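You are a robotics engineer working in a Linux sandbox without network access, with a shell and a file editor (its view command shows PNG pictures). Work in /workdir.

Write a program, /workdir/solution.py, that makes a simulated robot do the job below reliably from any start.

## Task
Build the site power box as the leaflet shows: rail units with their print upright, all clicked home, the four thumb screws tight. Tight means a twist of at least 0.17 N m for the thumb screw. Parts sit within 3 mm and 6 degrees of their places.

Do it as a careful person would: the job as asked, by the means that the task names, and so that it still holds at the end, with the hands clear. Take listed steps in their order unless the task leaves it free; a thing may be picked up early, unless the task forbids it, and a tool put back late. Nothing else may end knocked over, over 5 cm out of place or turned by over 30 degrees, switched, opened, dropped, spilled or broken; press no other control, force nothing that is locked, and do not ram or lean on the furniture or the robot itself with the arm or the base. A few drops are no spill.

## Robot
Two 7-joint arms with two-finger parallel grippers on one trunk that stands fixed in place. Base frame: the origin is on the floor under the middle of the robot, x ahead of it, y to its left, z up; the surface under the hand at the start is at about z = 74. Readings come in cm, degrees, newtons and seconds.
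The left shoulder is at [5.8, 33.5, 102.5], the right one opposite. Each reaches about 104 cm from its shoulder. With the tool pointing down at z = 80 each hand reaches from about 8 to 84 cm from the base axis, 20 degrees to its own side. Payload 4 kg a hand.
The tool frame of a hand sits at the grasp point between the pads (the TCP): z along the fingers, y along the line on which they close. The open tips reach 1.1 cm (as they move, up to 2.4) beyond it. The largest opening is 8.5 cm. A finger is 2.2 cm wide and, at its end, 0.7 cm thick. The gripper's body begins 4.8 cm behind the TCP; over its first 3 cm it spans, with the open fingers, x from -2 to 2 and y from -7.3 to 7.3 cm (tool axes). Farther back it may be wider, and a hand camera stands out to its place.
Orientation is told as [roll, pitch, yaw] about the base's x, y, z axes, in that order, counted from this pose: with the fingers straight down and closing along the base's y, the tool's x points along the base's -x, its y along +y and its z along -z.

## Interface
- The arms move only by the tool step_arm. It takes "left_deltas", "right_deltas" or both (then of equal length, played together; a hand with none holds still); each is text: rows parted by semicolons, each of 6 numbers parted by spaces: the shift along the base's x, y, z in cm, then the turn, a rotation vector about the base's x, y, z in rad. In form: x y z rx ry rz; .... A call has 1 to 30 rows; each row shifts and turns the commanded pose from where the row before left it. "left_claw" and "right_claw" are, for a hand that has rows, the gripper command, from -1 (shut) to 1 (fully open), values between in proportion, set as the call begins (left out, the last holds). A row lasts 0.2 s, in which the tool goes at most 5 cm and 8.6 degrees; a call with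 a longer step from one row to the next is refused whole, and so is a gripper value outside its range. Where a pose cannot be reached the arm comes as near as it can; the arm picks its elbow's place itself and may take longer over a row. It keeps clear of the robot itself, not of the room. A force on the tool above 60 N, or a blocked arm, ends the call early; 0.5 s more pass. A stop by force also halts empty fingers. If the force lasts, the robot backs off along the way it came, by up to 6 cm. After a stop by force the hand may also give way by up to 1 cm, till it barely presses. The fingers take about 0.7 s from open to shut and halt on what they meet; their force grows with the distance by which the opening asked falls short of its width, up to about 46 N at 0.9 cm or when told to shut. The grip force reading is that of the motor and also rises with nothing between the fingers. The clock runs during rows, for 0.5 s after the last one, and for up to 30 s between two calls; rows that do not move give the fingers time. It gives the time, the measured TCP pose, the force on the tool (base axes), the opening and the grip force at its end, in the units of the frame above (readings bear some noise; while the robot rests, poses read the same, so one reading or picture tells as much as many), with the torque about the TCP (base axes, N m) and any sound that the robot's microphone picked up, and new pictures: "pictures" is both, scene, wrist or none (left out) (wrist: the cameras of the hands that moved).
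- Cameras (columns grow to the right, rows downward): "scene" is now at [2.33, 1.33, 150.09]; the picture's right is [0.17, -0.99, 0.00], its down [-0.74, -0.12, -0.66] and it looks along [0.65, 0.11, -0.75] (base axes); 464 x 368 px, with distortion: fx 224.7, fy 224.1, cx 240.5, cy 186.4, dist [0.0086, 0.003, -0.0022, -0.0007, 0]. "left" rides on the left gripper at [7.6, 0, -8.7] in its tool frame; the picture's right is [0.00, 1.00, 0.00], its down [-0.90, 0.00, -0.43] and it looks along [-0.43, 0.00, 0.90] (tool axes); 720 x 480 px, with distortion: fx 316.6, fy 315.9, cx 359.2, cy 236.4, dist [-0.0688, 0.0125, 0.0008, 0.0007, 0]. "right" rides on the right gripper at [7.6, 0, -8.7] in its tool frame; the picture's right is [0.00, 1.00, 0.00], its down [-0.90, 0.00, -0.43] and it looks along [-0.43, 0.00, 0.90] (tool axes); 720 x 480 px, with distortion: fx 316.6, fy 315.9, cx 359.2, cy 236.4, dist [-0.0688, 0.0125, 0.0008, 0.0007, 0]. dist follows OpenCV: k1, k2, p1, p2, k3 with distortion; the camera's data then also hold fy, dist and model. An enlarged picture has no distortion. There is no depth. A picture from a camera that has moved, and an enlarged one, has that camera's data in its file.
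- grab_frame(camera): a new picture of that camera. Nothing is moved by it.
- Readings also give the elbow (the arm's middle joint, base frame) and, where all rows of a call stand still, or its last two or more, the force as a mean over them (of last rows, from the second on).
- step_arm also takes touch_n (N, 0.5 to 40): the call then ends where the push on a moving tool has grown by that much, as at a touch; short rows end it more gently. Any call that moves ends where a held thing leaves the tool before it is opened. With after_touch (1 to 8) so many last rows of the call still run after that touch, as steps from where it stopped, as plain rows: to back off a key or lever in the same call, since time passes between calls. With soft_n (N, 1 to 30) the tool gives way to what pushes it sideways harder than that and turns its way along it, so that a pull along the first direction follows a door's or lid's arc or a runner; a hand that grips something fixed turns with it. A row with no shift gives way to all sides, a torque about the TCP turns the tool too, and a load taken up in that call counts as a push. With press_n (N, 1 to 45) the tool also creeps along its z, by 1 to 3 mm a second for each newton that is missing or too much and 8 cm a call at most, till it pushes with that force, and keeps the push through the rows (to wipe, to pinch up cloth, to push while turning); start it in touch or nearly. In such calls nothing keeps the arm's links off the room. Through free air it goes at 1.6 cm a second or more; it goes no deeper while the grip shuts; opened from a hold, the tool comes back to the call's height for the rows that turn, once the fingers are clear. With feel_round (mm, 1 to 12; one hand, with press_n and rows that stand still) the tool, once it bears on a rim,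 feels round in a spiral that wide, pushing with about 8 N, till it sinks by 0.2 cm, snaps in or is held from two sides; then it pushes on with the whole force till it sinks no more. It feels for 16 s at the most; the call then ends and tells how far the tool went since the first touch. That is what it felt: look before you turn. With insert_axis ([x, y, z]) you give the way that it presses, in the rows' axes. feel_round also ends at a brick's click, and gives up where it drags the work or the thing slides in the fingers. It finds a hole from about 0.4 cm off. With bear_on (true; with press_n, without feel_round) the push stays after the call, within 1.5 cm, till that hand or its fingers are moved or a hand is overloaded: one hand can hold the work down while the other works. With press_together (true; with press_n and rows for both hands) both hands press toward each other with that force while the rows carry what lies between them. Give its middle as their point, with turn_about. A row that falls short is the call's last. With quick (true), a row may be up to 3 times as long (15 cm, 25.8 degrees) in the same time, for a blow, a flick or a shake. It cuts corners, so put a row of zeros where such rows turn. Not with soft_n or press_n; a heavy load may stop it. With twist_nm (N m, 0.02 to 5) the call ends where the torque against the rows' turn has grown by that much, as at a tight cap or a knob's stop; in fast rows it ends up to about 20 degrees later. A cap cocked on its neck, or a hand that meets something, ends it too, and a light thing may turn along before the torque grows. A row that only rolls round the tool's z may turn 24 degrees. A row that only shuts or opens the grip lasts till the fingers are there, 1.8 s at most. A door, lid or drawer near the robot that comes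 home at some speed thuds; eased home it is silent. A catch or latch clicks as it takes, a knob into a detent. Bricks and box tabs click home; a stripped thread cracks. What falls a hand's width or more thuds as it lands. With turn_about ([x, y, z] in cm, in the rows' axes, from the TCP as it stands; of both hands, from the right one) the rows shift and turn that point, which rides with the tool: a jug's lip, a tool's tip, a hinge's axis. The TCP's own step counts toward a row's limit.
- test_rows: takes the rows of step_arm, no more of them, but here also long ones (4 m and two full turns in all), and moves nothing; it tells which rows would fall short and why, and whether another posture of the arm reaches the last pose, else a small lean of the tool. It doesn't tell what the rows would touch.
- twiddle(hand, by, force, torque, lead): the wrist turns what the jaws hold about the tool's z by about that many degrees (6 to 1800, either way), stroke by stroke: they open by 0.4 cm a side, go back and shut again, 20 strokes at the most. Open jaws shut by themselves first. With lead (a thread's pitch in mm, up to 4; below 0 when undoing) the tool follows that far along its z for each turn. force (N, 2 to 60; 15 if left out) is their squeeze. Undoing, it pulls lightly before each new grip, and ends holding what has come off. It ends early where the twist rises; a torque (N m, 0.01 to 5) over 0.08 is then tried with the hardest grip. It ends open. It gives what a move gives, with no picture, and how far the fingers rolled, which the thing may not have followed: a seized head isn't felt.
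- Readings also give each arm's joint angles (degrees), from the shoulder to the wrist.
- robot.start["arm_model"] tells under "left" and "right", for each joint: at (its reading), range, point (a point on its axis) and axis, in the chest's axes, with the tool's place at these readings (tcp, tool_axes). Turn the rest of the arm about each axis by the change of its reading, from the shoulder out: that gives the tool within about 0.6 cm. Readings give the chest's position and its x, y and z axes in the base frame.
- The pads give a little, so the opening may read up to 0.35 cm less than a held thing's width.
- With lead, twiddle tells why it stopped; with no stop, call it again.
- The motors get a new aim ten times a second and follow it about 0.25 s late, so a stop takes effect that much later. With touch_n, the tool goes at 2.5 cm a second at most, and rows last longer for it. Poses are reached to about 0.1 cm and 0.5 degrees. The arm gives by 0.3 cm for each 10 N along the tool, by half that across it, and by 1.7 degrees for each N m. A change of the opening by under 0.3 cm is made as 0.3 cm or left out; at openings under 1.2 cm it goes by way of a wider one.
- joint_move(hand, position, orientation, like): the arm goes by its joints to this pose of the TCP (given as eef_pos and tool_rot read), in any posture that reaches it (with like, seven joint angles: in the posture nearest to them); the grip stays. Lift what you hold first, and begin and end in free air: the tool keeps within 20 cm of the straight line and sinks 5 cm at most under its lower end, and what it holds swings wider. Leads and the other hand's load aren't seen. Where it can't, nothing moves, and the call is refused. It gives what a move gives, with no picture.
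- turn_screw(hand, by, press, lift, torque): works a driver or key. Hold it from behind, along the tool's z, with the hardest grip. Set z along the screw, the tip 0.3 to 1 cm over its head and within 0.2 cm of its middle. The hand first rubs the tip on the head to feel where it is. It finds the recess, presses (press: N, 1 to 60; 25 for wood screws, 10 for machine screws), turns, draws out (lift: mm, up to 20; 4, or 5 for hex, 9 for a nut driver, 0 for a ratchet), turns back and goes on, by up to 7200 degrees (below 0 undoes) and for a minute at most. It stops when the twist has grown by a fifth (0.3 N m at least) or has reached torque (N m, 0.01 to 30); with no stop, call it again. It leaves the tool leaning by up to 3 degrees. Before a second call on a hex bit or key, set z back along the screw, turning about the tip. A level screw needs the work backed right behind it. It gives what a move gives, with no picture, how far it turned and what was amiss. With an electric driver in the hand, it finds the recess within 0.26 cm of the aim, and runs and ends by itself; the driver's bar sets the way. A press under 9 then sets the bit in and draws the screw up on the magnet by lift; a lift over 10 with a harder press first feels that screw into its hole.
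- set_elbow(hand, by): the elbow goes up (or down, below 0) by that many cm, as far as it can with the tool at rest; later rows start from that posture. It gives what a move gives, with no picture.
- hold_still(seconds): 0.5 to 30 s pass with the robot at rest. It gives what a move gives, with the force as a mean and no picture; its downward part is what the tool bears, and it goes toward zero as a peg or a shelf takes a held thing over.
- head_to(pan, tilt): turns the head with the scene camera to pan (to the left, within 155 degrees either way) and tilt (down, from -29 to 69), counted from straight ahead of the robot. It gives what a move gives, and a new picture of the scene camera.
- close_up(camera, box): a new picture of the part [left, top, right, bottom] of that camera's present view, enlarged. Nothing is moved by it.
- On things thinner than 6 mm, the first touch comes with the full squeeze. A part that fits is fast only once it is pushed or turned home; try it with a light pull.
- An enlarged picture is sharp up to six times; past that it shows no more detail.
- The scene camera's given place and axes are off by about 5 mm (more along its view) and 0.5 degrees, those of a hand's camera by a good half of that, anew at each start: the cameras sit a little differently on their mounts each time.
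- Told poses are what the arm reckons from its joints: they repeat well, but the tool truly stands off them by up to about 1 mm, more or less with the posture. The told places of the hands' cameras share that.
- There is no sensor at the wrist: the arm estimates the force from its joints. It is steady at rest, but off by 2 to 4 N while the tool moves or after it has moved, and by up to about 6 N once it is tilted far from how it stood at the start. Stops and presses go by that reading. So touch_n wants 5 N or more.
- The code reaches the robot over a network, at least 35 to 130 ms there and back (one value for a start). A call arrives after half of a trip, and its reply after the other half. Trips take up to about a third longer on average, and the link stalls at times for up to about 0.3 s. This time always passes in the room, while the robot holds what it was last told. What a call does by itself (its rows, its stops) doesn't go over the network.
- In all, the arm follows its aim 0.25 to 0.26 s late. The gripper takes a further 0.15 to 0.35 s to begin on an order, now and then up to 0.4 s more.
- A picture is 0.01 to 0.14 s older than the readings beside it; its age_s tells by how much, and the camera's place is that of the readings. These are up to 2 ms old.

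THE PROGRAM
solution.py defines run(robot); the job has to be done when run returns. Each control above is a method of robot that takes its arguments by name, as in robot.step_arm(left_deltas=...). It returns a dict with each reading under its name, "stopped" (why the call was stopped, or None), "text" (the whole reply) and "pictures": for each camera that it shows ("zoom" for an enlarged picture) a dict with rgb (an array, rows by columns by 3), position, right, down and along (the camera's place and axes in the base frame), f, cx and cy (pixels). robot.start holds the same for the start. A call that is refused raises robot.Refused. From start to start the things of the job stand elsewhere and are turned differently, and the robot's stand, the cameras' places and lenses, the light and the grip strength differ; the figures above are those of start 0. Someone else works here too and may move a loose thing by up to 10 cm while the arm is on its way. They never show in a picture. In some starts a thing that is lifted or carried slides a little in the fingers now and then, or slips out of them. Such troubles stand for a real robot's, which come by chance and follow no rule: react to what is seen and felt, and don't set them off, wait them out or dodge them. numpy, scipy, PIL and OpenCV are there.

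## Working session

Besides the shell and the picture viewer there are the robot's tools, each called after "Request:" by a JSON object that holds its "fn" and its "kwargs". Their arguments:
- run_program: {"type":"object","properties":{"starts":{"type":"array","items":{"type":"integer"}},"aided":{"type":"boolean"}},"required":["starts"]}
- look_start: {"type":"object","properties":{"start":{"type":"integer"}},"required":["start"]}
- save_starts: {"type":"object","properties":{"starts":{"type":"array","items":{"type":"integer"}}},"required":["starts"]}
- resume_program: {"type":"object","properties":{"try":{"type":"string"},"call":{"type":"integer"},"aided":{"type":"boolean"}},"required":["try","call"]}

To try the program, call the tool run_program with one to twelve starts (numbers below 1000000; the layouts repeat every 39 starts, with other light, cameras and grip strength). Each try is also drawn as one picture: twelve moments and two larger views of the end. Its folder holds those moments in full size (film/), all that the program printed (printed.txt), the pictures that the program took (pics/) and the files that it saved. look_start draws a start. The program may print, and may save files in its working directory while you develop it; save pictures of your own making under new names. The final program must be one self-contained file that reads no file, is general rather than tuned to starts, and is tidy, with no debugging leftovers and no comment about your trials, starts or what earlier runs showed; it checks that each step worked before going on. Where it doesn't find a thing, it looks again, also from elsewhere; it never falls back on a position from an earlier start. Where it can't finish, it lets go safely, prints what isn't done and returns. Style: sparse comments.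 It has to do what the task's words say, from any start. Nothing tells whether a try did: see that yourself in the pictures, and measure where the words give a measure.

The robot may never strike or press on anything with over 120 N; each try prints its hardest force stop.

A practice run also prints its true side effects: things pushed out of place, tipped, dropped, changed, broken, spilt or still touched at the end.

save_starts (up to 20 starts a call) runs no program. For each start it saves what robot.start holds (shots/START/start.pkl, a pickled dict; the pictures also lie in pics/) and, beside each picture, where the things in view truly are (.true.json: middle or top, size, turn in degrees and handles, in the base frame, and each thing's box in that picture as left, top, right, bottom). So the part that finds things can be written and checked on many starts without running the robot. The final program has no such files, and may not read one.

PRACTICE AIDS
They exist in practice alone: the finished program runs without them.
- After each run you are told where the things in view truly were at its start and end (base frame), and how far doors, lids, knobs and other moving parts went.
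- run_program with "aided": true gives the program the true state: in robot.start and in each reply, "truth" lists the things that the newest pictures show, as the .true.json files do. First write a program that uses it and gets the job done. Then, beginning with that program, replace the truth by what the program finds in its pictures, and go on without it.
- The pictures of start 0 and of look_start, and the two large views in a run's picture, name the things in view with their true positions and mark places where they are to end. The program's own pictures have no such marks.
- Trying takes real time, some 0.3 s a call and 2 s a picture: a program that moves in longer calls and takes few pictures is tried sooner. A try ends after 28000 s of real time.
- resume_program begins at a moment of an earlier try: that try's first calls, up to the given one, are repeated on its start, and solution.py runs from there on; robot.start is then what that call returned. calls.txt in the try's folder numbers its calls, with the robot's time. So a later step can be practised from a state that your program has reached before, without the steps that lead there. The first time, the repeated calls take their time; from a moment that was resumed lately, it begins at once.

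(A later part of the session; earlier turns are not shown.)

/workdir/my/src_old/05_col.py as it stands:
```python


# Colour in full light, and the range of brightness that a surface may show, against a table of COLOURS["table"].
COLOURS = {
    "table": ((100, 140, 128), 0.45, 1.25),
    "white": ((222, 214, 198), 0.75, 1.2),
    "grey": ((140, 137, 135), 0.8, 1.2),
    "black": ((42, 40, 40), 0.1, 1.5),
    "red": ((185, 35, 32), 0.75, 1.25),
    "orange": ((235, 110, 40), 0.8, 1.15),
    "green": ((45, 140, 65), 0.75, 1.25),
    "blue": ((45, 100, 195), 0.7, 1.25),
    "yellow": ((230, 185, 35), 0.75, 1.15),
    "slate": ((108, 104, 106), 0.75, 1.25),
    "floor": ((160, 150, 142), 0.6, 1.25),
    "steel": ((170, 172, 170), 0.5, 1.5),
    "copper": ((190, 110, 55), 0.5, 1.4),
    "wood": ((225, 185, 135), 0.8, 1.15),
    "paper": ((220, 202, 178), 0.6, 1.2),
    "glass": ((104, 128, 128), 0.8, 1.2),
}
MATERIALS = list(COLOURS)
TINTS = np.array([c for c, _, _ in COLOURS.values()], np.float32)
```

```bash
cd /workdir; cat src/00_head.py src/05_col.py src/10_shape.py
```

```text
"""Builds the site power box. Lengths are in cm, angles in degrees, poses are 4x4 matrices."""
import itertools
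from functools import cached_property, lru_cache

import cv2
import numpy as np
from scipy.ndimage import gaussian_filter1d
from scipy.spatial import ConvexHull
from scipy.spatial.transform import Rotation

X, Y, Z = np.eye(3)
DOWN = np.diag([-1.0, 1.0, -1.0])
TABLE_Z = 74.0
TABLE_HALF = np.array([35.0, 65.0])
HANDS = ("left", "right")
WIDEST = 8.52


class Failed(Exception):
    """A step did not work; the caller may look again and retry."""


# ---------------------------------------------------------------- poses

def turn(axis, degrees):
    a = np.radians(np.asarray(degrees, float))
    i, j = {"x": (1, 2), "y": (2, 0), "z": (0, 1)}[axis]
    m = np.zeros(a.shape + (3, 3))
    m[..., 3 - i - j, 3 - i - j] = 1
    m[..., i, i] = m[..., j, j] = np.cos(a)
    m[..., j, i] = np.sin(a)
    m[..., i, j] = -np.sin(a)
    return m


def pose(position=(0, 0, 0), rotation=np.eye(3)):
    position, rotation = np.asarray(position, float), np.asarray(rotation, float)
    m = np.zeros(np.broadcast_shapes(position.shape[:-1], rotation.shape[:-2]) + (4, 4))
    m[..., :3, :3], m[..., :3, 3], m[..., 3, 3] = rotation, position, 1
    return m


def yawed(degrees):
    return pose(rotation=turn("z", degrees))


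def inv(m):
    return np.linalg.inv(m)


def apply(m, points):
    offset = m[..., None, :3, 3] if m.ndim > 2 else m[:3, 3]
    return np.asarray(points, float) @ np.swapaxes(m[..., :3, :3], -1, -2) + offset


def raised(m, by):
    return pose(np.multiply.outer(by, Z)) @ m


def backed(m, by):
    return m @ pose(np.multiply.outer(by, -Z))


def unit(v):
    return v / (np.linalg.norm(v, axis=-1, keepdims=True) + 1e-12)


def rotvec(rotation):
    return Rotation.from_matrix(rotation).as_rotvec()


def spin(vector):
    return Rotation.from_rotvec(vector).as_matrix()


def twist(six):
    return pose(six[:3], spin(six[3:]))


def aligning(a, b):
    """The least turn that takes direction a to direction b."""
    axis = np.cross(a, b)
    if np.linalg.norm(axis) < 1e-6 and a @ b < 0:
        return spin(np.pi * unit(np.cross(a, X if abs(a[0]) < 0.9 else Y)))
    return spin(unit(axis) * np.arctan2(np.linalg.norm(axis), a @ b))


def angle(a, b):
    trace = np.sum(a[..., :3, :3] * b[..., :3, :3], axis=(-1, -2))
    return np.degrees(np.arccos(np.clip((trace - 1) / 2, -1, 1)))


def distance(a, b):
    return np.linalg.norm(a[..., :3, 3] - b[..., :3, 3], axis=-1)


def heading(m):
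    return np.degrees(np.arctan2(m[..., 1, 0], m[..., 0, 0]))


def grid(*axes):
    return np.stack(np.meshgrid(*axes, indexing="ij"), -1).reshape(-1, len(axes))


def spaced(low, high, step):
    return np.linspace(low, high, int(np.ceil((high - low) / step - 1e-6)) + 1)


# ---------------------------------------------------------------- colours

# Each material in deep shade, in dim light and in full light, when the table has the colour TABLE_TINT.
TABLE_TINT = np.array([100.0, 140.0, 128.0])
COLOURS = {
    "table": ((30, 48, 46), (62, 88, 82), (128, 172, 156)),
    "glass": ((70, 85, 88), (80, 100, 102), (135, 162, 165)),
    "white": ((70, 72, 64), (165, 160, 150), (255, 250, 240)),
    "grey": ((45, 47, 46), (105, 104, 104), (185, 182, 180)),
    "slate": ((35, 38, 38), (80, 78, 78), (140, 135, 135)),
    "black": ((8, 8, 8), (15, 15, 15), (68, 64, 64)),
    "floor": ((55, 55, 52), (85, 82, 80), (200, 188, 178)),
    "steel": ((55, 60, 57), (90, 96, 92), (255, 255, 255)),
    "paper": ((70, 68, 60), (160, 150, 135), (255, 240, 215)),
    "wood": ((60, 50, 32), (170, 140, 100), (255, 220, 165)),
    "copper": ((65, 38, 15), (130, 75, 35), (255, 200, 135)),
    "brass": ((60, 50, 20), (120, 100, 40), (230, 195, 90)),
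    "red": ((55, 8, 6), (135, 25, 22), (225, 50, 45)),
    "orange": ((85, 38, 10), (180, 82, 30), (255, 135, 55)),
    "yellow": ((80, 65, 5), (170, 135, 20), (255, 220, 55)),
    "green": ((10, 45, 18), (32, 105, 48), (65, 175, 88)),
    "blue": ((8, 25, 58), (25, 65, 135), (65, 125, 225)),
}
MATERIALS = list(COLOURS)


def opponent(rgb):
    """Brightness and two colour differences."""
    return rgb @ np.array([[1 / 3, 1, 0], [1 / 3, -1, -1], [1 / 3, 0, 1]], np.float32)


SHADES = opponent(np.array(list(COLOURS.values()), np.float32))
HUES = np.array([[np.interp(np.arange(256), np.r_[0, s[:, 0]], np.r_[0, s[:, k]]) for k in (1, 2)] for s in SHADES], np.float32)


def likeness(colour, material, lit=True):
    """How well opponent colours suit a material, from 0 to 1; lit surfaces face upward."""
    light = colour[..., 0]
    level = np.clip(light, 0, 255).astype(int)
    a, b = HUES[material, 0, level], HUES[material, 1, level]
    low = np.where(lit, SHADES[material, 1, 0], SHADES[material, 0, 0])
    dark = (light - np.clip(light, low, SHADES[material, 2, 0])) / (5 + 0.1 * light)
    hue = np.hypot(colour[..., 1] - a, colour[..., 2] - b) / (4 + 0.045 * light + 0.16 * np.hypot(a, b))
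    return np.exp(-(dark ** 2 + hue ** 2) / 2)


# ---------------------------------------------------------------- shapes

def span(v):
    return (-v, v) if np.isscalar(v) else sorted(v)


def block(material, x, y, z, top=0.0, bottom=0.0):
    """A box with bevelled top or bottom edges; a single number means minus to plus."""
    (x0, x1), (y0, y1) = span(x), span(y)
    levels = [(z[0], bottom), (z[0] + bottom, 0), (z[1] - top, 0), (z[1], top)]
    return material, np.array([(a, b, h) for h, k in levels for a in (x0 + k, x1 - k) for b in (y0 + k, y1 - k)])


def drum(material, profile, x=0.0, y=0.0, sides=24):
    """A turned solid from (height, radius) pairs."""
    a = np.arange(sides) * 2 * np.pi / sides
    return material, np.array([(x + r * c, y + r * s, h) for h, r in profile for c, s in zip(np.cos(a), np.sin(a))])


def disc(material, radius, height, x=0.0, y=0.0):
    return drum(material, [(height - 0.05, radius), (height + 0.01, radius)], x, y, sides=12)


def slab(material, x, y, profile):
    """A plate with rounded corners of the given (height, radius) profile."""
    radius = max(r for _, r in profile)
    return material, np.vstack([drum(material, profile, a, b, 12)[1] for a in span(x - radius) for b in span(y - radius)])


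def moved(solid, by):
    return solid[0], apply(by, solid[1])


class Shape:
    """A union of convex solids; those without a material are holes."""

    def __init__(self, solids):
        self.solids, planes, owners, edges, faces = [], [], [], [], []
        for index, (material, points) in enumerate(solids):
            hull = ConvexHull(points)
            own, face = np.unique(hull.equations.round(5) + 0.0, axis=0, return_inverse=True)
            face = face.ravel()
            for i, k in zip(*np.nonzero(face[:, None] < face[hull.neighbors])):
                edges.append(points[np.delete(hull.simplices[i], k)])
                faces.append((len(planes) + face[i], len(planes) + face[hull.neighbors[i, k]]))
            planes += list(own)
            owners += [index] * len(own)
            self.solids.append(points[hull.vertices])
        self.planes, self.owner = np.array(planes, np.float32), np.array(owners)
        self.edges, self.faces = np.array(edges), np.array(faces)
        self.first = np.searchsorted(self.owner, np.arange(len(solids)))
        self.material = np.array([MATERIALS.index(m) if m else -1 for m, _ in solids])
        self.hollow = self.material < 0
        self.sharp = np.sum(self.planes[self.faces[:, 0], :3] * self.planes[self.faces[:, 1], :3], 1) < 0.8
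        points = np.vstack([p for m, p in solids if m])
        self.corners = points[ConvexHull(points).vertices]
        self.centre = (points.min(0) + points.max(0)) / 2
        self.radius = np.linalg.norm(points - self.centre, axis=1).max()

    def clearance(self, points):
        """Roughly how far points lie outside the shape."""
        heights = np.tensordot(self.planes[:, :3], points, (1, -1)) + self.planes[:, 3].reshape(-1, *[1] * (points.ndim - 1))
        return np.maximum.reduceat(heights, self.first)[~self.hollow].min(0)

    def cast(self, eye, targets):
        """Along rays from the eye: depth (1 at the target), material and surface normal."""
        height = -(self.planes[:, :3] @ eye.astype(np.float32) + self.planes[:, 3])
        slope = self.planes[:, :3] @ (targets - eye).T.astype(np.float32)
        slope[np.abs(slope) < 1e-9] = 1e-9
        t = height[:, None] / slope
        enter = np.maximum.reduceat(np.where(slope < 0, t, -1e9), self.first)
        leave = np.minimum.reduceat(np.where(slope > 0, t, 1e9), self.first)
        for h in np.flatnonzero(self.hollow):
            inside = (enter >= enter[h]) & (enter < leave[h]) & ~self.hollow[:, None]
            enter = np.where(inside, leave[h], enter)
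        enter = np.where((enter < leave) & (enter > 0) & ~self.hollow[:, None], enter, np.inf)
        solid, depth = enter.argmin(0), enter.min(0)
        plane = (t == depth).argmax(0)
        return depth, self.material[solid], self.planes[plane, :3] * np.where(self.hollow[self.owner[plane]], -1, 1)[:, None]

    def outline(self, eye, spacing):
        """Points on the edges that may show from the eye, with their directions."""
        facing = (self.planes[:, :3] @ eye + self.planes[:, 3] > 0)[self.faces]
        hollow = self.hollow[self.owner[self.faces[:, 0]]]
        chosen = np.flatnonzero(np.where(hollow, self.sharp, (facing[:, 0] != facing[:, 1]) | (facing[:, 0] & self.sharp)))
        start, along = self.edges[chosen, 0], self.edges[chosen, 1] - self.edges[chosen, 0]
        counts = (np.linalg.norm(along, axis=1) / spacing + chosen * 0.618 % 1).astype(int)
        edge = np.repeat(np.arange(len(chosen)), counts)
        share = (np.arange(len(edge)) - np.repeat(counts.cumsum() - counts, counts) + 0.5) / counts[edge]
        return start[edge] + share[:, None] * along[edge], unit(along[edge])


def cast(parts, eye, targets):
    """What rays meet first among (shape, pose) pairs and the table: depth, material, normal, part index."""
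    rays = targets - eye
    depth = (TABLE_Z - eye[2]) / np.minimum(rays[:, 2], -1e-6)
    material, owner, normal = np.zeros(len(rays), int), np.full(len(rays), -1), np.tile(Z, (len(rays), 1))
    for index, (shape, at) in enumerate(parts):
        near = np.flatnonzero(np.linalg.norm(np.cross(unit(rays), apply(at, shape.centre) - eye), axis=1) < shape.radius)
        if len(near):
            d, m, n = shape.cast(apply(inv(at), eye), apply(inv(at), targets[near]))
            hit = d < depth[near]
            near = near[hit]
            depth[near], material[near], normal[near], owner[near] = d[hit], m[hit], n[hit] @ at[:3, :3].T, index
    return depth, material, normal, owner
```

```bash
cd /workdir; cat src/15_parts.py
```

```text
# ---------------------------------------------------------------- the parts

BOTH = (-1, 1)
FLOOR, RIM = 0.6, 5.4
RIBS = -11.7 + np.r_[0, 4, 8 + 2.2 * np.arange(8)]
RAIL_Y, POCKET_Y, BUSBAR_Y = 4.2, -5.4, -0.7
POCKETS = (-7.6, 0, 7.6)
BOSSES = [(13.3 * a, 8.0 * b) for a, b in ((-1, -1), (1, 1), (1, -1), (-1, 1))]


def case_solids():
    wall = (FLOOR, RIM)
    solids = [block("black", 14.5, (8.83 * k, 9.2 * k), wall) for k in BOTH]
    solids += [block("black", (-14.5, -14.13), (1.4 * k, 9.2 * k), wall) for k in BOTH]
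    solids += [block("black", (14.13, 14.5), 9.2, wall), block("black", (-14.5, -14.13), 1.4, (FLOOR, 2.0))]
    solids += [block("floor", 14.5, 9.2, (0, FLOOR)), block("steel", 11.7, (RAIL_Y - 1.72, RAIL_Y + 1.72), (FLOOR, 1.1))]
    solids += [drum("black", [(FLOOR, 0.8), (RIM, 0.8)], x, y, 16) for x, y in BOSSES]
    solids += [block("black", (x - 0.15, x + 0.15), (RAIL_Y - 2.4, RAIL_Y + 2.4), (FLOOR, 1.65), top=0.08) for x in RIBS]
    for x, k in itertools.product(POCKETS, BOTH):
        solids += [block("black", (x + 2.05 * k, x + 2.35 * k), (POCKET_Y - 2.05, POCKET_Y + 2.05), (FLOOR, 1.58), top=0.08),
                   block("black", (x - 2.35, x + 2.35), (POCKET_Y + 1.75 * k, POCKET_Y + 2.05 * k), (FLOOR, 1.58), top=0.08)]
    for k in BOTH:
        solids.append(block("black", (7.62 * k, 7.88 * k), (BUSBAR_Y - 0.8, BUSBAR_Y + 0.8), (FLOOR, 1.97)))
        solids += [block("black", (6.4 * k, 7.7 * k), (BUSBAR_Y + 0.55 * j, BUSBAR_Y + 0.8 * j), (FLOOR, 1.97)) for j in BOTH]
    return solids


def cover_solids():
    through = (0.49, 0.91)
    solids = [slab("yellow", 14.5, 9.2, [(0.5, 0.7), (0.9, 0.7)]), block(None, 11.65, (RAIL_Y - 2.37, RAIL_Y + 2.37), through)]
    solids += [drum(None, [(z, 2.31) for z in through], x, POCKET_Y) for x in POCKETS]
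    solids += [disc("black", 0.37, 0.9, x, y) for x, y in BOSSES]
    solids.append(block("black", 4.9, (-1.77, -0.43), (3.1, 4.3), top=0.12, bottom=0.12))
    for k in BOTH:
        solids += [block("black", (4.0 * k, 4.9 * k), (-1.7, -0.5), (0.9, 3.3)), block("black", 10, (8.5 * k, 8.78 * k), (0, 0.5)),
                   block("yellow", (12.26 * k, 12.56 * k), (RAIL_Y - 1.5, RAIL_Y + 1.5), (0.9, 1.4))]
        solids += [block("yellow", (7.5 * k, 10 * k), (RAIL_Y + 2.77 * j, RAIL_Y + 3.07 * j), (0.9, 1.4)) for j in BOTH]
    return solids


def unit_solids(colour, half, lever=None, dot=None):
    solids = [block(colour, half, 4, (0.55, 4.4)), block(colour, half, 2.25, (4.4, 6), top=0.15)]
    solids += [block(colour, half, (1.8 * k, 4 * k), (0, 0.55), bottom=0.17) for k in BOTH]
    if lever:
        return solids + [block(lever, half - 0.3, (-1.17, -0.32), (6, 6.8), top=0.1)]
    return solids + [drum(dot, [(6, 0.38), (6.08, 0.33)], y=-0.8, sides=12)]


def outlet_solids(colour):
    return [drum(colour, [(4.6, 2.18), (7.55, 2.18), (7.8, 1.98)], sides=32),
            slab(colour, 2.7, 2.7, [(4.05, 0.17), (4.13, 0.25), (4.52, 0.25), (4.6, 0.17)]),
            block("slate", 2, 1.7, (0, 4.05), bottom=0.2), disc("black", 0.36, 7.8, y=-0.86),
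            *[disc("black", 0.26, 7.8, 0.77 * k, 0.47) for k in BOTH]]


def gland_solids():
    solids = [block("white", 0.25, 1.34, (0, 3.4))]
    for k in BOTH:
        outward = pose((0, 0, 1.7), turn("y", 90 * k))
        solids += [block("white", (0.25 * k, 0.6 * k), 1.9, (0, 3.4)), moved(disc("black", 0.6, 1.7), outward),
                   moved(drum("white", [(0.6, 1.3), (1.4, 1.3), (1.7, 1.0)], sides=6), outward)]
    return solids


def busbar_solids():
    return [block("copper", 7.2, 0.34, (1.8, 2.7)), block("black", 7.5, 0.5, (0, 1.8))]


def screw_solids():
    return [drum("steel", [(2.4, 1.08), (2.52, 1.2), (3.68, 1.2), (3.8, 1.08)]),
            drum("steel", [(1.4, 0.7), (2.4, 0.7)], sides=16), drum("steel", [(0, 0.3), (1.4, 0.3)], sides=12)]


def leaflet_solids():
    sheet = np.array([(x, y, z) for x in span(21.3) for y, z in ((0, 0), (14, 26.6), (14.3, 26.6), (0.3, 0))])
    return [("paper", sheet), block("floor", 21.3, (0.3, 19), (0, 0.2))]


def strip_solids():
    return [block("wood", 8.45, 1.4, (0, 1.6))]


class Kind:
    """A sort of thing: its shape, how it may lie, the turns that leave its outline alike, and where to hold it.

    A hold is (turn of the closing axis from the part's y, width, x range, z range)."""

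    def __init__(self, name, solids, lying=(), alike=(0,), same=(0,), holds=(), colour=None):
        self.name, self.solids, self.lying, self.holds = name, solids, lying, holds
        self.alike, self.same = yawed(alike), yawed(same)
        self.colour = MATERIALS.index(colour or solids[0][0])

    @cached_property
    def shape(self):
        return Shape(self.solids)

    @cached_property
    def rests(self):
        """Poses on the table, upright first, with the middle over the origin."""
        rests = []
        for axis, degrees in [("x", 0), *self.lying]:
            rotation = turn(axis, degrees)
            x, y, _ = rotation @ self.shape.centre
            rests.append(pose((-x, -y, TABLE_Z - (self.shape.corners @ rotation[2]).min()), rotation))
        return np.array(rests)

    def settled(self, at):
        """The nearest pose in which it rests on the table."""
        rests = (self.rests[:, None] @ self.alike).reshape(-1, 4, 4)
        rest = rests[np.argmax(rests[:, 2, :3] @ at[2, :3])]
        relative = at[:3, :3] @ rest[:3, :3].T
        degrees = np.degrees(np.arctan2(relative[1, 0] - relative[0, 1], relative[0, 0] + relative[1, 1]))
        return pose(apply(at, self.shape.centre) * (1, 1, 0), turn("z", degrees)) @ rest


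def rail_unit(name, colour, half, **mark):
    holds = [(0, 4.5, half, (4.4, 5.85)), (0, 8.0, half, (0.2, 4.4))]
    return Kind(name, unit_solids(colour, half, **mark), [("y", 90)], (0, 180), holds=holds)


def outlet(name, colour):
    holds = [(degrees, 4.36, 0.4, (4.6, 7.55)) for degrees in range(0, 180, 30)]
    return Kind(name, outlet_solids(colour), [("y", 80), ("x", 76)], (0, 180), holds=holds)


CASE = Kind("case", case_solids(), colour="floor")
LEAFLET = Kind("leaflet", leaflet_solids())
STRIP = Kind("screw holder", strip_solids(), alike=(0, 180), same=(0, 180))
GLAND = Kind("cable gland", gland_solids(), alike=(0, 180), same=(0, 180), holds=[(90, 3.4, 0.8, (0.9, 2.5))])
BUSBAR = Kind("busbar", busbar_solids(), [("x", 90)], (0, 180), (0, 180), [(0, 1.0, 7, (0.2, 1.8))])
MAIN = rail_unit("main switch", "red", 1.8, lever="black")
TRIP = rail_unit("earth leakage trip", "grey", 1.8, lever="blue")
SURGE = rail_unit("surge arrester", "orange", 0.9, dot="green")
LAMP = rail_unit("supply lamp", "black", 0.9, dot="red")
BREAKER = rail_unit("circuit breaker", "white", 0.9, lever="black")
NEUTRAL = rail_unit("neutral block", "blue", 0.9, dot="brass")
EARTH = rail_unit("earth block", "green", 0.9, dot="brass")
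RAIL_UNITS = [MAIN, TRIP, SURGE, LAMP, BREAKER, BREAKER, BREAKER, NEUTRAL, EARTH]
YELLOW_OUTLET, BLUE_OUTLET = outlet("yellow outlet", "yellow"), outlet("blue outlet", "blue")
OUTLETS = [YELLOW_OUTLET, BLUE_OUTLET, BLUE_OUTLET]
COVER = Kind("cover", cover_solids(), holds=[(0, 1.34, 3.5, (3.2, 4.2))])
SCREW = Kind("thumb screw", screw_solids(), [("y", 90), ("y", 180)], holds=[(0, 2.4, 0.35, (2.5, 3.7))])
WINDOW = Kind("window", [block("glass", 12.2, 2.7, (0, 2.4))], alike=(0, 180), same=(0, 180), holds=[(0, 5.4, 11, (0.2, 2.4))])

# The leaflet's order, with each part's place in the case.
STEPS = [(GLAND, (-14.315, 0, 2.0)), (BUSBAR, (0, BUSBAR_Y, FLOOR)),
         *[(kind, (x, RAIL_Y, FLOOR)) for kind, x in zip(RAIL_UNITS, (RIBS[1:] + RIBS[:-1]) / 2)],
         *[(kind, (x, POCKET_Y, FLOOR)) for kind, x in zip(OUTLETS, POCKETS)],
         (COVER, (0, 0, RIM - 0.5)), *[(SCREW, (x, y, RIM - 1.0)) for x, y in BOSSES], (WINDOW, (0, RAIL_Y, RIM + 0.4))]


class Thing:
    def __init__(self, kind, at=None):
        self.kind, self.pose = kind, at
        self.seated = []

    @property
    def parts(self):
        return [(self.kind.shape, self.pose)] + [(kind.shape, self.pose @ seat) for kind, seat in self.seated]

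    @property
    def centre(self):
        return apply(self.pose, self.kind.shape.centre)


def fingertip(gap):
    """How far the tips reach beyond the tool's origin."""
    return np.sqrt(5.75 ** 2 - (gap / 2 - 0.57) ** 2) - 3.3


def hand_boxes(gap):
    """The gripper in its tool frame: pads, their backs and links, then everything behind them."""
    tip, y = fingertip(gap), gap / 2
    fingers = [[(1.1, (k * y, k * (y + 0.7)), (tip - 3.75, tip)), (0.75, (k * (y + 0.7), k * (y + 1.3)), (tip - 3.9, tip - 0.65)),
                (1.5, (k * (y + 0.2), k * (y + 3.3)), (tip - 6, tip - 3.8))] for k in BOTH]
    body = [(2, 6.1 + 0.16 * gap, (-9.5, -4.8)), (3.8, 3.8, (-20, -10)), ((-5.4, -3), 1.6, (-12, -8.2)),
            ((3.5, 9.8), 1.6, (-12, -8.2)), ((3.5, 8), 4.7, (-17, -14)), (4.8, 4.8, (-36, -20))]
    return fingers[0] + fingers[1], body


@lru_cache(64)
def finger_shape(gap):
    grown = [(span(x)[1] + 0.1, np.add(span(y), (-0.1, 0.1)), (z[0], z[1] + 0.12)) for x, y, z in hand_boxes(gap)[0]]
    return Shape([block("black", *box) for box in grown])
```

```bash
cd /workdir; cat src/20_sight.py
```

```text
# ---------------------------------------------------------------- seeing

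def camera_pose(shot):
    u, _, v = np.linalg.svd(np.c_[shot["right"], shot["down"], shot["along"]])
    return pose(shot["position"], u @ v)


class Camera:
    """What has been learned about a hand's camera: its error on the mount and its colour balance."""

    def __init__(self):
        self.correction, self.gain = np.eye(4), np.ones(3, np.float32)

    def balance(self, pictures):
        pixels = np.vstack([p.rgb[::4, ::4].reshape(-1, 3) for p in pictures]) + 1.0
        hue = np.log(pixels[:, 1:] / pixels[:, :1])
        chosen = (hue[:, 0] > 0.12) & (hue[:, 0] < 0.7) & (np.abs(hue[:, 0] - hue[:, 1] - 0.08) < 0.25) & (pixels[:, 1] > 60)
        for _ in range(3):
            chosen = (np.linalg.norm(hue - np.median(hue[chosen], 0), axis=1) < 0.12) & (pixels[:, 1] > 60)
        self.gain = (TABLE_TINT / np.median(pixels[chosen], 0)).astype(np.float32)


class Picture:
    def __init__(self, shot, camera, tool, gap):
        self.rgb, self.camera, self.told = np.asarray(shot["rgb"]), camera, camera_pose(shot)
        self.focal, self.middle = shot["f"], np.array([shot["cx"], shot["cy"]])
        self.size = np.array(self.rgb.shape[1::-1])
        self.fingers = (finger_shape(round(gap, 1)), tool)

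    @cached_property
    def colours(self):
        return opponent(np.where(self.rgb.min(-1, keepdims=True) > 245, 255, self.rgb * self.camera.gain).astype(np.float32))

    @property
    def pose(self):
        return self.told @ self.camera.correction

    @property
    def eye(self):
        return self.pose[:3, 3]

    def project(self, points):
        local = (points - self.eye) @ self.pose[:3, :3]
        return local[..., :2] / np.maximum(local[..., 2:], 1.0) * self.focal + self.middle

    def shows(self, points, margin=6):
        pixels = self.project(points)
        return np.all((pixels > margin) & (pixels < self.size - margin), -1) & ((points - self.eye) @ self.pose[:3, 2] > 4)

    def on_level(self, pixels, z):
        rays = np.c_[(pixels - self.middle) / self.focal, np.ones(len(pixels))] @ self.pose[:3, :3].T
        return self.eye + rays * ((z - self.eye[2]) / np.minimum(rays[:, 2:], -0.05))

    def sample(self, pixels):
        pixels = np.float32(pixels)
        return cv2.remap(self.colours, pixels[..., 0], pixels[..., 1], cv2.INTER_LINEAR, borderMode=cv2.BORDER_REPLICATE)

    def paint(self, image, shape, at, scale, offset=0.0, values=None):
        """Draws a shape into a scaled image, low solids first."""
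        solids = [apply(at, points) for points in shape.solids]
        for k in np.argsort([points[:, 2].max() for points in solids]):
            corners = cv2.convexHull(np.int32((((self.project(solids[k]) + 0.5) * scale - 0.5) - offset) * 8))
            cv2.fillConvexPoly(image, corners, int(shape.material[k] + 1 if values is None else values[k]), shift=3)


class Edges:
    """Points on the edges of a thing as a picture should show them, each with the nearby edges that it does show."""

    def __init__(self, thing, others, picture, reach):
        self.picture, eye, own = picture, picture.eye, thing.parts
        spacing = max(4 * np.linalg.norm(thing.centre - eye) / picture.focal, thing.kind.shape.radius / 45)
        found = [(at, *shape.outline(apply(inv(at), eye), spacing)) for shape, at in own]
        points = np.vstack([apply(at, p) for at, p, _ in found])
        along = np.vstack([d @ at[:3, :3].T for at, _, d in found])
        shown = picture.shows(points)
        points, along = points[shown], along[shown]
        across = unit(np.cross(along, points - eye))
        far = np.linalg.norm(points - eye, axis=1)
        aside = across * (1.5 * far / picture.focal)[:, None]
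        sides = cast(own + others + [picture.fingers], eye, np.vstack([points - aside, points + aside]))
        depth, material, normal, owner = [v.reshape(2, len(points), *v.shape[1:]) for v in sides]
        mine = (owner >= 0) & (owner < len(own))
        crease = mine.all(0) & (material[0] == material[1])
        keep = (mine.any(0) & (depth.max(0) > 1 - 0.15 / far) & (mine | (depth > 1 - 0.15 / far)).all(0)
                & np.where(crease, np.sum(normal[0] * normal[1], 1) < 0.6, material[0] != material[1]))
        keep &= ~(crease & (material[0] == MATERIALS.index("black")))
        self.points, self.crease, self.count = points[keep], crease[keep], int(keep.sum())
        self.pixel = np.median(far) / picture.focal if self.count else 1.0
        if self.count:
            self.match(along[keep], across[keep], material[:, keep], normal[:, keep, 2] > 0.75, mine[:, keep], reach)

    def match(self, along, across, material, lit, mine, reach):
        picture, pixels = self.picture, self.picture.project(self.points)
        tangent = unit(picture.project(self.points + 0.01 * along) - pixels)
        normal = tangent[:, ::-1] * (1, -1)
        normal *= np.sign(np.sum(normal * (picture.project(self.points + 0.01 * across) - pixels), 1))[:, None]
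        self.slope = np.stack([np.sum((picture.project(self.points + 0.001 * e) - pixels) * normal, 1) for e in np.eye(3)], 1) * 1000
        half = int(np.clip(reach / self.pixel, 3, 70)) + 5
        steps = np.arange(-half, half + 1)
        line = pixels[:, None] + steps[:, None] * normal[:, None]
        profile = np.mean([picture.sample(line + k * tangent[:, None]) for k in (-2.4, -1.2, 0, 1.2, 2.4)], 0)
        rise = np.linalg.norm(gaussian_filter1d(profile, 1.1, axis=1, order=1) * (1, 0.8, 0.8), axis=-1)
        suits = [likeness(gaussian_filter1d(profile, 0.8, axis=1), m[:, None], up[:, None]) for m, up in zip(material, lit)]
        sides = []
        for k, shift in ((0, 1), (1, -1)):
            expected, opposite = [np.maximum(np.roll(suits[j], 2 * shift, 1), np.roll(suits[j], 4 * shift, 1)) for j in (k, 1 - k)]
            sides.append(np.where(mine[k][:, None], 0.1 + 0.9 * expected, np.maximum(expected, 0.6 - 0.5 * opposite)))
        weight = np.sqrt(sides[0] * sides[1]) ** 1.5 * np.clip((rise - 0.7) / (rise + 2), 0, 1)
        weight[(rise <= np.roll(rise, 1, 1)) | (rise < np.roll(rise, -1, 1)) | (np.abs(steps) > half - 4)] = 0
        best = np.argsort(-weight, axis=1)[:, :5]
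        before, peak, after = [np.take_along_axis(np.roll(rise, k, 1), best, 1) for k in (1, 0, -1)]
        self.offsets = steps[best] + np.clip(0.5 * (before - after) / np.minimum(before - 2 * peak + after, -1e-6), -0.5, 0.5)
        self.weights = np.take_along_axis(weight, best, 1) * np.where(self.crease, 0.3, 1)[:, None]

    def jacobian(self, frame):
        return np.c_[self.slope @ frame[:3, :3], np.cross(self.points - frame[:3, 3], self.slope) @ frame[:3, :3]]

    def pull(self, shift, blur):
        """For each point: where the picture wants it, and how firmly."""
        blur = max(blur / self.pixel, 0.7)
        shares = self.weights * np.exp(-((self.offsets - shift[:, None]) / blur) ** 2 / 2)
        total = shares.sum(1)
        firmness = total / (total + 0.15) / blur ** 2 / max(2.0, self.count / 60)
        return np.sum(shares * self.offsets, 1) / (total + 1e-9), firmness

    def support(self, slack=0.06):
        """The share of the outline that the picture bears out, and the number of points tried."""
        if not self.count or self.crease.all():
            return 0.0, 0
        near = self.weights * np.exp(-(self.offsets / max(slack / self.pixel, 1.3)) ** 2 / 2)
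        return float(np.mean(np.minimum(near.max(1)[~self.crease] / 0.3, 1))), int(np.sum(~self.crease))


ON_TABLE = np.r_[2, 2, 0.004, np.radians([0.03, 0.03, 15])]
ROUGH, FINE = (0.6, 0.3, 0.14, 0.06, 0.03), (0.25, 0.1, 0.04, 0.02)


def fit(thing, pictures, others, spread=ON_TABLE, frame=None, blurs=ROUGH):
    """Moves a thing to where the pictures show its edges, as far as the spread about the frame allows."""
    start, state = thing.pose, np.zeros(6)
    frame = pose(thing.centre) if frame is None else frame
    for blur in blurs:
        views = [e for e in (Edges(thing, others, p, 2.5 * blur) for p in pictures) if e.count]
        jacobians, step = [e.jacobian(frame @ pose(state[:3])) for e in views], np.zeros(6)
        for sharpening in (1, 1, 0.8, 0.8, 0.6, 0.6):
            stiffness, force = np.diag(spread ** -2.0), -state / spread ** 2
            for e, j in zip(views, jacobians):
                wanted, firmness = e.pull(j @ step, blur * sharpening)
                stiffness, force = stiffness + j.T @ (j * firmness[:, None]), force + j.T @ (firmness * wanted)
            step = np.linalg.solve(stiffness, force)
        state += step
        thing.pose = frame @ twist(state) @ inv(frame) @ start


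def support(thing, pictures, others, slack=0.06):
    shares, counts = np.array([Edges(thing, others, p, 3 * slack).support(slack) for p in pictures]).T
    return shares @ counts / max(counts.sum(), 1), int(counts.sum())


def agreement(thing, pictures, others, points):
    """How well the pictures show the thing's colours at these points of it: the mean and the number in view."""
    values = []
    for picture in pictures:
        shown = points[picture.shows(points)]
        _, material, normal, owner = cast(thing.parts + others + [picture.fingers], picture.eye, shown)
        if len(shown):
            suits = likeness(picture.sample(picture.project(shown)[None])[0], material, normal[:, 2] > 0.75)
            values.append(np.where(owner < len(thing.parts), suits, np.nan))
    return np.concatenate(values + [[np.nan]])


def calibrate(camera, pictures, things):
    """Finds the camera's error on its mount from several views of things on the table."""
    arm_error, mount_error = np.r_[[0.04] * 3, [0.0006] * 3], np.r_[[0.35] * 3, [0.006] * 3]
    spread = np.r_[mount_error, np.tile(arm_error, len(pictures)), np.tile(ON_TABLE, len(things))]
    state, first = np.zeros(len(spread)), 6 + 6 * len(pictures)
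    told, starts, frames = [p.told for p in pictures], [t.pose for t in things], [pose(t.centre) for t in things]
    for blur in (0.7, 0.45, 0.25, 0.12, 0.06, 0.03):
        views, step = [], np.zeros(len(spread))
        for (i, picture), (k, thing) in itertools.product(enumerate(pictures), enumerate(things)):
            if picture.shows(thing.centre, -100):
                e = Edges(thing, [part for t in things if t is not thing for part in t.parts], picture, 2.5 * blur)
                if e.count:
                    columns = np.r_[0:6, 6 + 6 * i:12 + 6 * i, first + 6 * k:first + 6 + 6 * k]
                    views.append((e, columns, np.c_[-np.tile(e.jacobian(picture.pose), 2), e.jacobian(frames[k])]))
        for sharpening in (1, 1, 0.8, 0.6):
            stiffness, force = np.diag(spread ** -2.0), -state / spread ** 2
            for e, columns, j in views:
                wanted, firmness = e.pull(j @ step[columns], blur * sharpening)
                stiffness[np.ix_(columns, columns)] += j.T @ (j * firmness[:, None])
                force[columns] += j.T @ (firmness * wanted)
            step = np.linalg.solve(stiffness, force)
        state += step
        moves = [twist(six) for six in state.reshape(-1, 6)]
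        camera.correction = moves[0]
        for picture, start, move in zip(pictures, told, moves[1:]):
            picture.told = start @ move
        for thing, start, frame, move in zip(things, starts, frames, moves[1 + len(pictures):]):
            thing.pose = thing.kind.settled(frame @ move @ inv(frame) @ start)


class Search:
    """Matches a kind's outline and colours against the parts of a picture that nothing known explains."""

    def __init__(self, kind, picture, known, table):
        self.kind, self.picture, shape = kind, picture, kind.shape
        self.cell = max(0.16, shape.radius / 32)
        self.scale = min(1.0, (picture.eye[2] - TABLE_Z) / picture.focal / self.cell)
        colours = cv2.resize(picture.colours, None, fx=self.scale, fy=self.scale, interpolation=cv2.INTER_AREA)
        taken = np.zeros(colours.shape[:2], np.uint8)
        for other, at in known + [picture.fingers]:
            if picture.shows(apply(at, other.corners), -300).any():
                layer = np.zeros_like(taken)
                picture.paint(layer, other, at, self.scale)
                taken |= layer
        pixels = grid(np.arange(taken.shape[0]), np.arange(taken.shape[1]))[:, ::-1]
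        self.places = picture.on_level((pixels + 0.5) / self.scale - 0.5, TABLE_Z + min(shape.centre[2], 2)).reshape(*taken.shape, 3)
        free = (taken == 0) & np.all(np.abs(self.places[..., :2] - table) < TABLE_HALF + 3, -1)
        bare = likeness(colours, 0, False)
        self.materials = list(dict.fromkeys([kind.colour, *shape.material[~shape.hollow]]))
        suits = [np.maximum(likeness(colours, m), 0.6 * likeness(colours, m, False)) for m in self.materials]
        suits = [s * s / (s + bare + 1e-6) for s in suits]
        self.gains = [np.float32((1.25 * s - 0.25 - 0.7 * bare * (1 - s)) * free) for s in suits]
        self.own = np.float32(suits[0] * free)

    def spots(self, count=4):
        """Likely middles, as (amount of the kind's colour, cell)."""
        size = max(self.kind.shape.radius * 0.35, 0.6) / self.cell
        amount = cv2.GaussianBlur(self.own, (0, 0), size, borderType=cv2.BORDER_CONSTANT)
        rows, columns = np.nonzero((amount >= cv2.dilate(amount, np.ones((int(size) * 2 + 1,) * 2))) & (amount > 0.04))
        return sorted(((amount[r, c], (r, c)) for r, c in zip(rows, columns)), reverse=True)[:count]

    def best(self, cell):
        """The best pose near a cell for each way of lying, as (score, pose)."""
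        picture, shape, results = self.picture, self.kind.shape, []
        room = int(shape.radius * 0.75 / self.cell) + 3
        ring = np.ones((2 * int(0.6 / self.cell + 1) + 1,) * 2, np.uint8)
        for rest in self.kind.rests:
            turns = spaced(0, 360, min(15, 50 / shape.radius + 1))[:-1]
            level = apply(rest, shape.centre)[2]
            middle = picture.on_level((np.array([cell[::-1]]) + 0.5) / self.scale - 0.5, level)[0]
            poses = pose(middle * (1, 1, 0), turn("z", turns)) @ rest
            pixels = (picture.project(apply(poses, shape.corners)).reshape(-1, 2) + 0.5) * self.scale - 0.5
            low = np.maximum(pixels.min(0), -200).astype(int) - len(ring)
            width, height = np.minimum(pixels.max(0), np.add(self.own.shape[::-1], 200)).astype(int) + len(ring) - low
            shift = np.float32([[1, 0, room - low[0]], [0, 1, room - low[1]]])
            windows = [cv2.warpAffine(g, shift, (width + 2 * room, height + 2 * room)) for g in self.gains + [self.own]]
            trials = []
            for at in poses:
                labels = np.zeros((height, width), np.uint8)
                picture.paint(labels, shape, at, self.scale, low)
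                body = np.uint8(labels > 0)
                masks = [labels == m + 1 for m in self.materials] + [-0.7 * (cv2.dilate(body, ring) - body)]
                scores = sum(cv2.matchTemplate(w, np.float32(m), cv2.TM_CCORR) for w, m in zip(windows, masks))
                _, score, _, place = cv2.minMaxLoc(scores)
                there = picture.on_level(picture.project(middle)[None] + np.subtract(place, room) / self.scale, level)[0]
                trials.append((score * self.cell ** 2, pose(there - middle) @ at))
            results.append(max(trials, key=lambda trial: trial[0]))
        return results
```

```bash
cd /workdir; cat my/env.py my/p1.py my/p2.py my/p3.py my/mont.py; cat my/build.sh 2>/dev/null; ls my/src_old
```

```text
import glob,json,pickle,time,os
from PIL import Image
exec(''.join(open(f).read() for f in sorted(glob.glob('/workdir/src/*.py'))))
def truth(s):
    T={}
    for f in glob.glob(f'/workdir/shots/{s%39}/pics/*.true.json'):
        d=json.load(open(f))
        for t in (d if isinstance(d,list) else d['things']): T[t['name'],tuple(t['centre'])]=t
    return list(T.values())
MOUNT=pose([7.6,0,-8.7],np.array([[0,1,0],[-.9026,0,-.4305],[-.4305,0,.9026]]).T)
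def loadpic(f,cam,gap=8.5):
    d=json.load(open(f+'.json')); d['rgb']=np.array(Image.open(f+'.png').convert('RGB'))
    return Picture(d,cam,camera_pose(d)@inv(MOUNT),gap)
def overlay(p,things,others=[]):
    im=p.rgb.copy()
    for t in things:
        e=Edges(t,[q for o in things if o is not t for q in o.parts]+others,p,.2)
        if not e.count: continue
        near=(e.weights*np.exp(-(e.offsets/max(.06/e.pixel,1.3))**2/2)).max(1)
        for u,n,c in zip(p.project(e.points),near,e.crease): cv2.circle(im,tuple((u*16).round().astype(int)),12,(0,255,255) if c else (255,0,255) if n>.15 else (255,0,0) if n>.04 else (0,0,0),-1,cv2.LINE_AA,4)
    return im
def show(ims,cols=2,f='/workdir/my/m.png',k=1):
    ims=[cv2.resize(i,(int(720*k),int(482*k)),interpolation=cv2.INTER_AREA) for i in ims]; ims+= [ims[0]*0]*(-len(ims)%cols)
    Image.fromarray(np.vstack([np.hstack(ims[i:i+cols]) for i in range(0,len(ims),cols)])).save(f)
import sys
exec(open('/workdir/my/env.py').read())
ORDER=[CASE,COVER,LEAFLET,STRIP,YELLOW_OUTLET,BLUE_OUTLET,BLUE_OUTLET,*RAIL_UNITS,BUSBAR,GLAND,WINDOW]+[SCREW]*4
def survey(s,verbose=True):
    z=sorted(glob.glob(f'/workdir/runs/008_start{s}/pics/*_zoom.png')); cams=[Camera(),Camera()]
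    pics=[loadpic(f[:-4],cams[i//4]) for i,f in enumerate(z)]
    for i,c in enumerate(cams): c.balance(pics[4*i:4*i+4])
    table=np.array([float(v) for v in open(f'/workdir/runs/008_start{s}/printed.txt').readline().split()[1:3]])
    things=[]; tr=truth(s)
    for kind in ORDER:
        t0=time.time(); known=[q for t in things for q in t.parts]
        S=[Search(kind,p,known,table) for p in pics]
        spots=sorted([(a*(1-.25*np.abs(np.array(c)/s_.own.shape*2-1).max()**4),i,c) for i,s_ in enumerate(S) for a,c in s_.spots()],reverse=True)
        ch=[]
        for a,i,c in spots:
            if sum(np.linalg.norm(S[i].places[c]-S[j].places[d])<kind.shape.radius for j,d in ch)<2 and len(ch)<6: ch.append((i,c))
        C=sorted([(sc,i,at) for i,c in ch for sc,at in S[i].best(c)],key=lambda x:-x[0])[:3]; t1=time.time(); R=[]
        for sc,i,at in C:
            t=Thing(kind,at); fit(t,[pics[i]],known); su,n=support(t,[pics[i]],known,.12); R.append((su*max(sc,0)**.5,su,n,sc,t,i))
        if not R: print(kind.name,'none'); continue
        b=max(R,key=lambda r:r[0]); t=b[4]; things.append(t)
        d=min(tr,key=lambda q:np.linalg.norm(q['centre']-t.centre))
        if verbose: print('%-18s'%kind.name,t.centre.round(1),'up%.1f'%t.pose[2,2],'sup %.2f n %d sc %.0f'%b[1:4],'|',d['name'][:12],d['tilt'],'%.1f'%np.linalg.norm(d['centre']-t.centre),'t %.1f %.1f'%(t1-t0,time.time()-t1),[(round(float(r[1]),2),round(r[3])) for r in R])
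    for i,c in enumerate(cams):
        t0=time.time(); calibrate(c,pics[4*i:4*i+4],[t for t in things if t.kind not in(LEAFLET,)]); print(c.gain.round(2),c.correction[:3,3].round(2),np.degrees(rotvec(c.correction[:3,:3])).round(2),time.time()-t0)
    return pics,things
if __name__=='__main__':
    pics,things=survey(int(sys.argv[1]))
    show([overlay(pics[i],things) for i in (0,2,3,4,6,7)],3,k=.95)
import sys
exec(open('/workdir/my/env.py').read())
NAMES={'power box case':CASE,'power box cover':COVER,'copper busbar':BUSBAR,'cable gland':GLAND,'yellow site outlet':YELLOW_OUTLET,'blue site outlet':BLUE_OUTLET,**{k.name:k for k in RAIL_UNITS}}
data=[]; gains=[]
for s in (0,3,7,10,16,21,27,38):
    z=sorted(glob.glob(f'/workdir/runs/008_start{s}/pics/*_zoom.png')); cams=[Camera(),Camera()]
    pics=[loadpic(f[:-4],cams[i//4]) for i,f in enumerate(z)]
    for i,c in enumerate(cams): c.balance(pics[4*i:4*i+4])
    table=np.array([float(v) for v in open(f'/workdir/runs/008_start{s}/printed.txt').readline().split()[1:3]])
    things=[]
    for d in truth(s):
        kind=NAMES[d['name']]; c=np.array(d['centre']); best=None
        P=sorted(pics,key=lambda p:np.abs(p.project(c)/p.size-.5).max())[:1]
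        for rest in (kind.rests[:1] if d['tilt']==0 else kind.rests[1:]):
          for al in kind.alike[:1 if len(kind.same)>1 else 2]:
            for y in ((0,) if d['tilt']==0 else (0,90,180,270)):
                t=Thing(kind,pose(c*(1,1,0),turn('z',d['yaw']+y))@rest@al); fit(t,P,[]); su=support(t,P,[],.1)[0]
                if best is None or su>best[0]: best=su,t
        things.append(best[1])
    for kind in (LEAFLET,STRIP):
        known=[q for t in things for q in t.parts]; S=[Search(kind,p,known,table) for p in pics]
        sc,i,at=max([(sc,i,at) for i,s_ in enumerate(S) for a,c in s_.spots(1) for sc,at in s_.best(c)],key=lambda x:x[0]); t=Thing(kind,at); fit(t,[pics[i]],known); things.append(t)
    for i,c in enumerate(cams): calibrate(c,pics[4*i:4*i+4],things); print(s,c.gain.round(2),c.correction[:3,3].round(2),np.degrees(rotvec(c.correction[:3,:3])).round(2))
    parts=[q for t in things for q in t.parts]
    for k,p in enumerate(pics):
        px=grid(np.arange(4,716,4.),np.arange(4,460,4.)); W=p.on_level(px,74); dep,m,n,o=cast(parts,p.eye,W)
        lab=(m*100+o+1).reshape(178,-1).astype(np.float32)+(n[:,2]>.75).reshape(178,-1)*.5; pure=(cv2.dilate(lab,np.ones((3,3)))==cv2.erode(lab,np.ones((3,3)))).ravel()
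        pure&=(o>=0)|np.all(np.abs(W[:,:2]-table)<TABLE_HALF-3,1)
        col=p.colours[px[:,1].astype(int),px[:,0].astype(int)]
        kn=np.array([things[j].kind is CASE for j in o])
        data.append(np.c_[col,m,n[:,2],np.full(len(m),s*2+k//4),kn][pure])
    pickle.dump([(t.kind.name,t.pose) for t in things],open(f'/workdir/my/lab{s}.pkl','wb'))
np.save('/workdir/my/col.npy',np.vstack(data))
exec(open('/workdir/my/env.py').read())
D=np.load('/workdir/my/col.npy'); ims=[]
for mi,m in enumerate(MATERIALS):
    d=D[D[:,3]==mi]
    if not len(d): continue
    im=np.full((300,520,3),255,np.uint8)
    d=d[np.random.permutation(len(d))[:5000]]
    k=1 if np.abs(SHADES[mi,:,1:]).max()<70 else .4; k*=2
    for q in d:
        for ch,c in ((1,(255,0,0) if q[4]>.75 else (255,170,170)),(2,(0,0,255) if q[4]>.75 else (150,190,255))):
            cv2.circle(im,(int(q[0]*2),int(150-q[ch]*k)),0,c,-1)
    for ch in (0,1): cv2.polylines(im,[np.int32(np.c_[np.arange(256)*2,150-HUES[mi,ch]*k])],False,(0,0,0))
    for v in SHADES[mi,:,0]: cv2.line(im,(int(v*2),0),(int(v*2),300),(0,180,0))
    cv2.line(im,(0,150),(520,150),(200,200,200)); cv2.putText(im,m+' x%.1f'%k,(380,20),0,.6,(0,0,0)); cv2.rectangle(im,(0,0),(519,299),(0,0,0)); ims.append(im)
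    d=D[D[:,3]==mi]; M=np.linalg.inv(np.array([[1/3,1,0],[1/3,-1,-1],[1/3,0,1]])); out=[]
    for sel,qs in ((d[d[:,4]<.75],(5,50)),(d[d[:,4]>.75],(3,50,97))):
        for q in qs:
            if len(sel)>20:
                l=np.percentile(sel[:,0],q); n=sel[np.argsort(np.abs(sel[:,0]-l))[:max(10,len(sel)//20)]]; out.append(tuple(int(v) for v in np.median(n[:,:3],0)@M))
    print(m,len(d),out)
ims+=[ims[0]*0]*(-len(ims)%4); Image.fromarray(np.vstack([np.hstack(ims[i:i+4]) for i in range(0,len(ims),4)])).save('/workdir/my/m.png')
import sys
from PIL import Image, ImageDraw
# usage: mont.py out cols scale files...
out,cols,sc=sys.argv[1],int(sys.argv[2]),float(sys.argv[3]); fs=sys.argv[4:]
ims=[Image.open(f).convert('RGB') for f in fs]
w=int(max(i.width for i in ims)*sc); h=int(max(i.height for i in ims)*sc)
M=Image.new('RGB',(w*cols,h*((len(ims)+cols-1)//cols)))
for k,(i,f) in enumerate(zip(ims,fs)):
    i=i.resize((int(i.width*sc),int(i.height*sc)),Image.LANCZOS); ImageDraw.Draw(i).text((3,3),f.split('/')[-1][:-4],fill=(255,0,255))
    M.paste(i,((k%cols)*w,(k//cols)*h))
M.save(out)
00_head.py
05_col.py
10_shape.py
20_pic.py
40_arm.py
```

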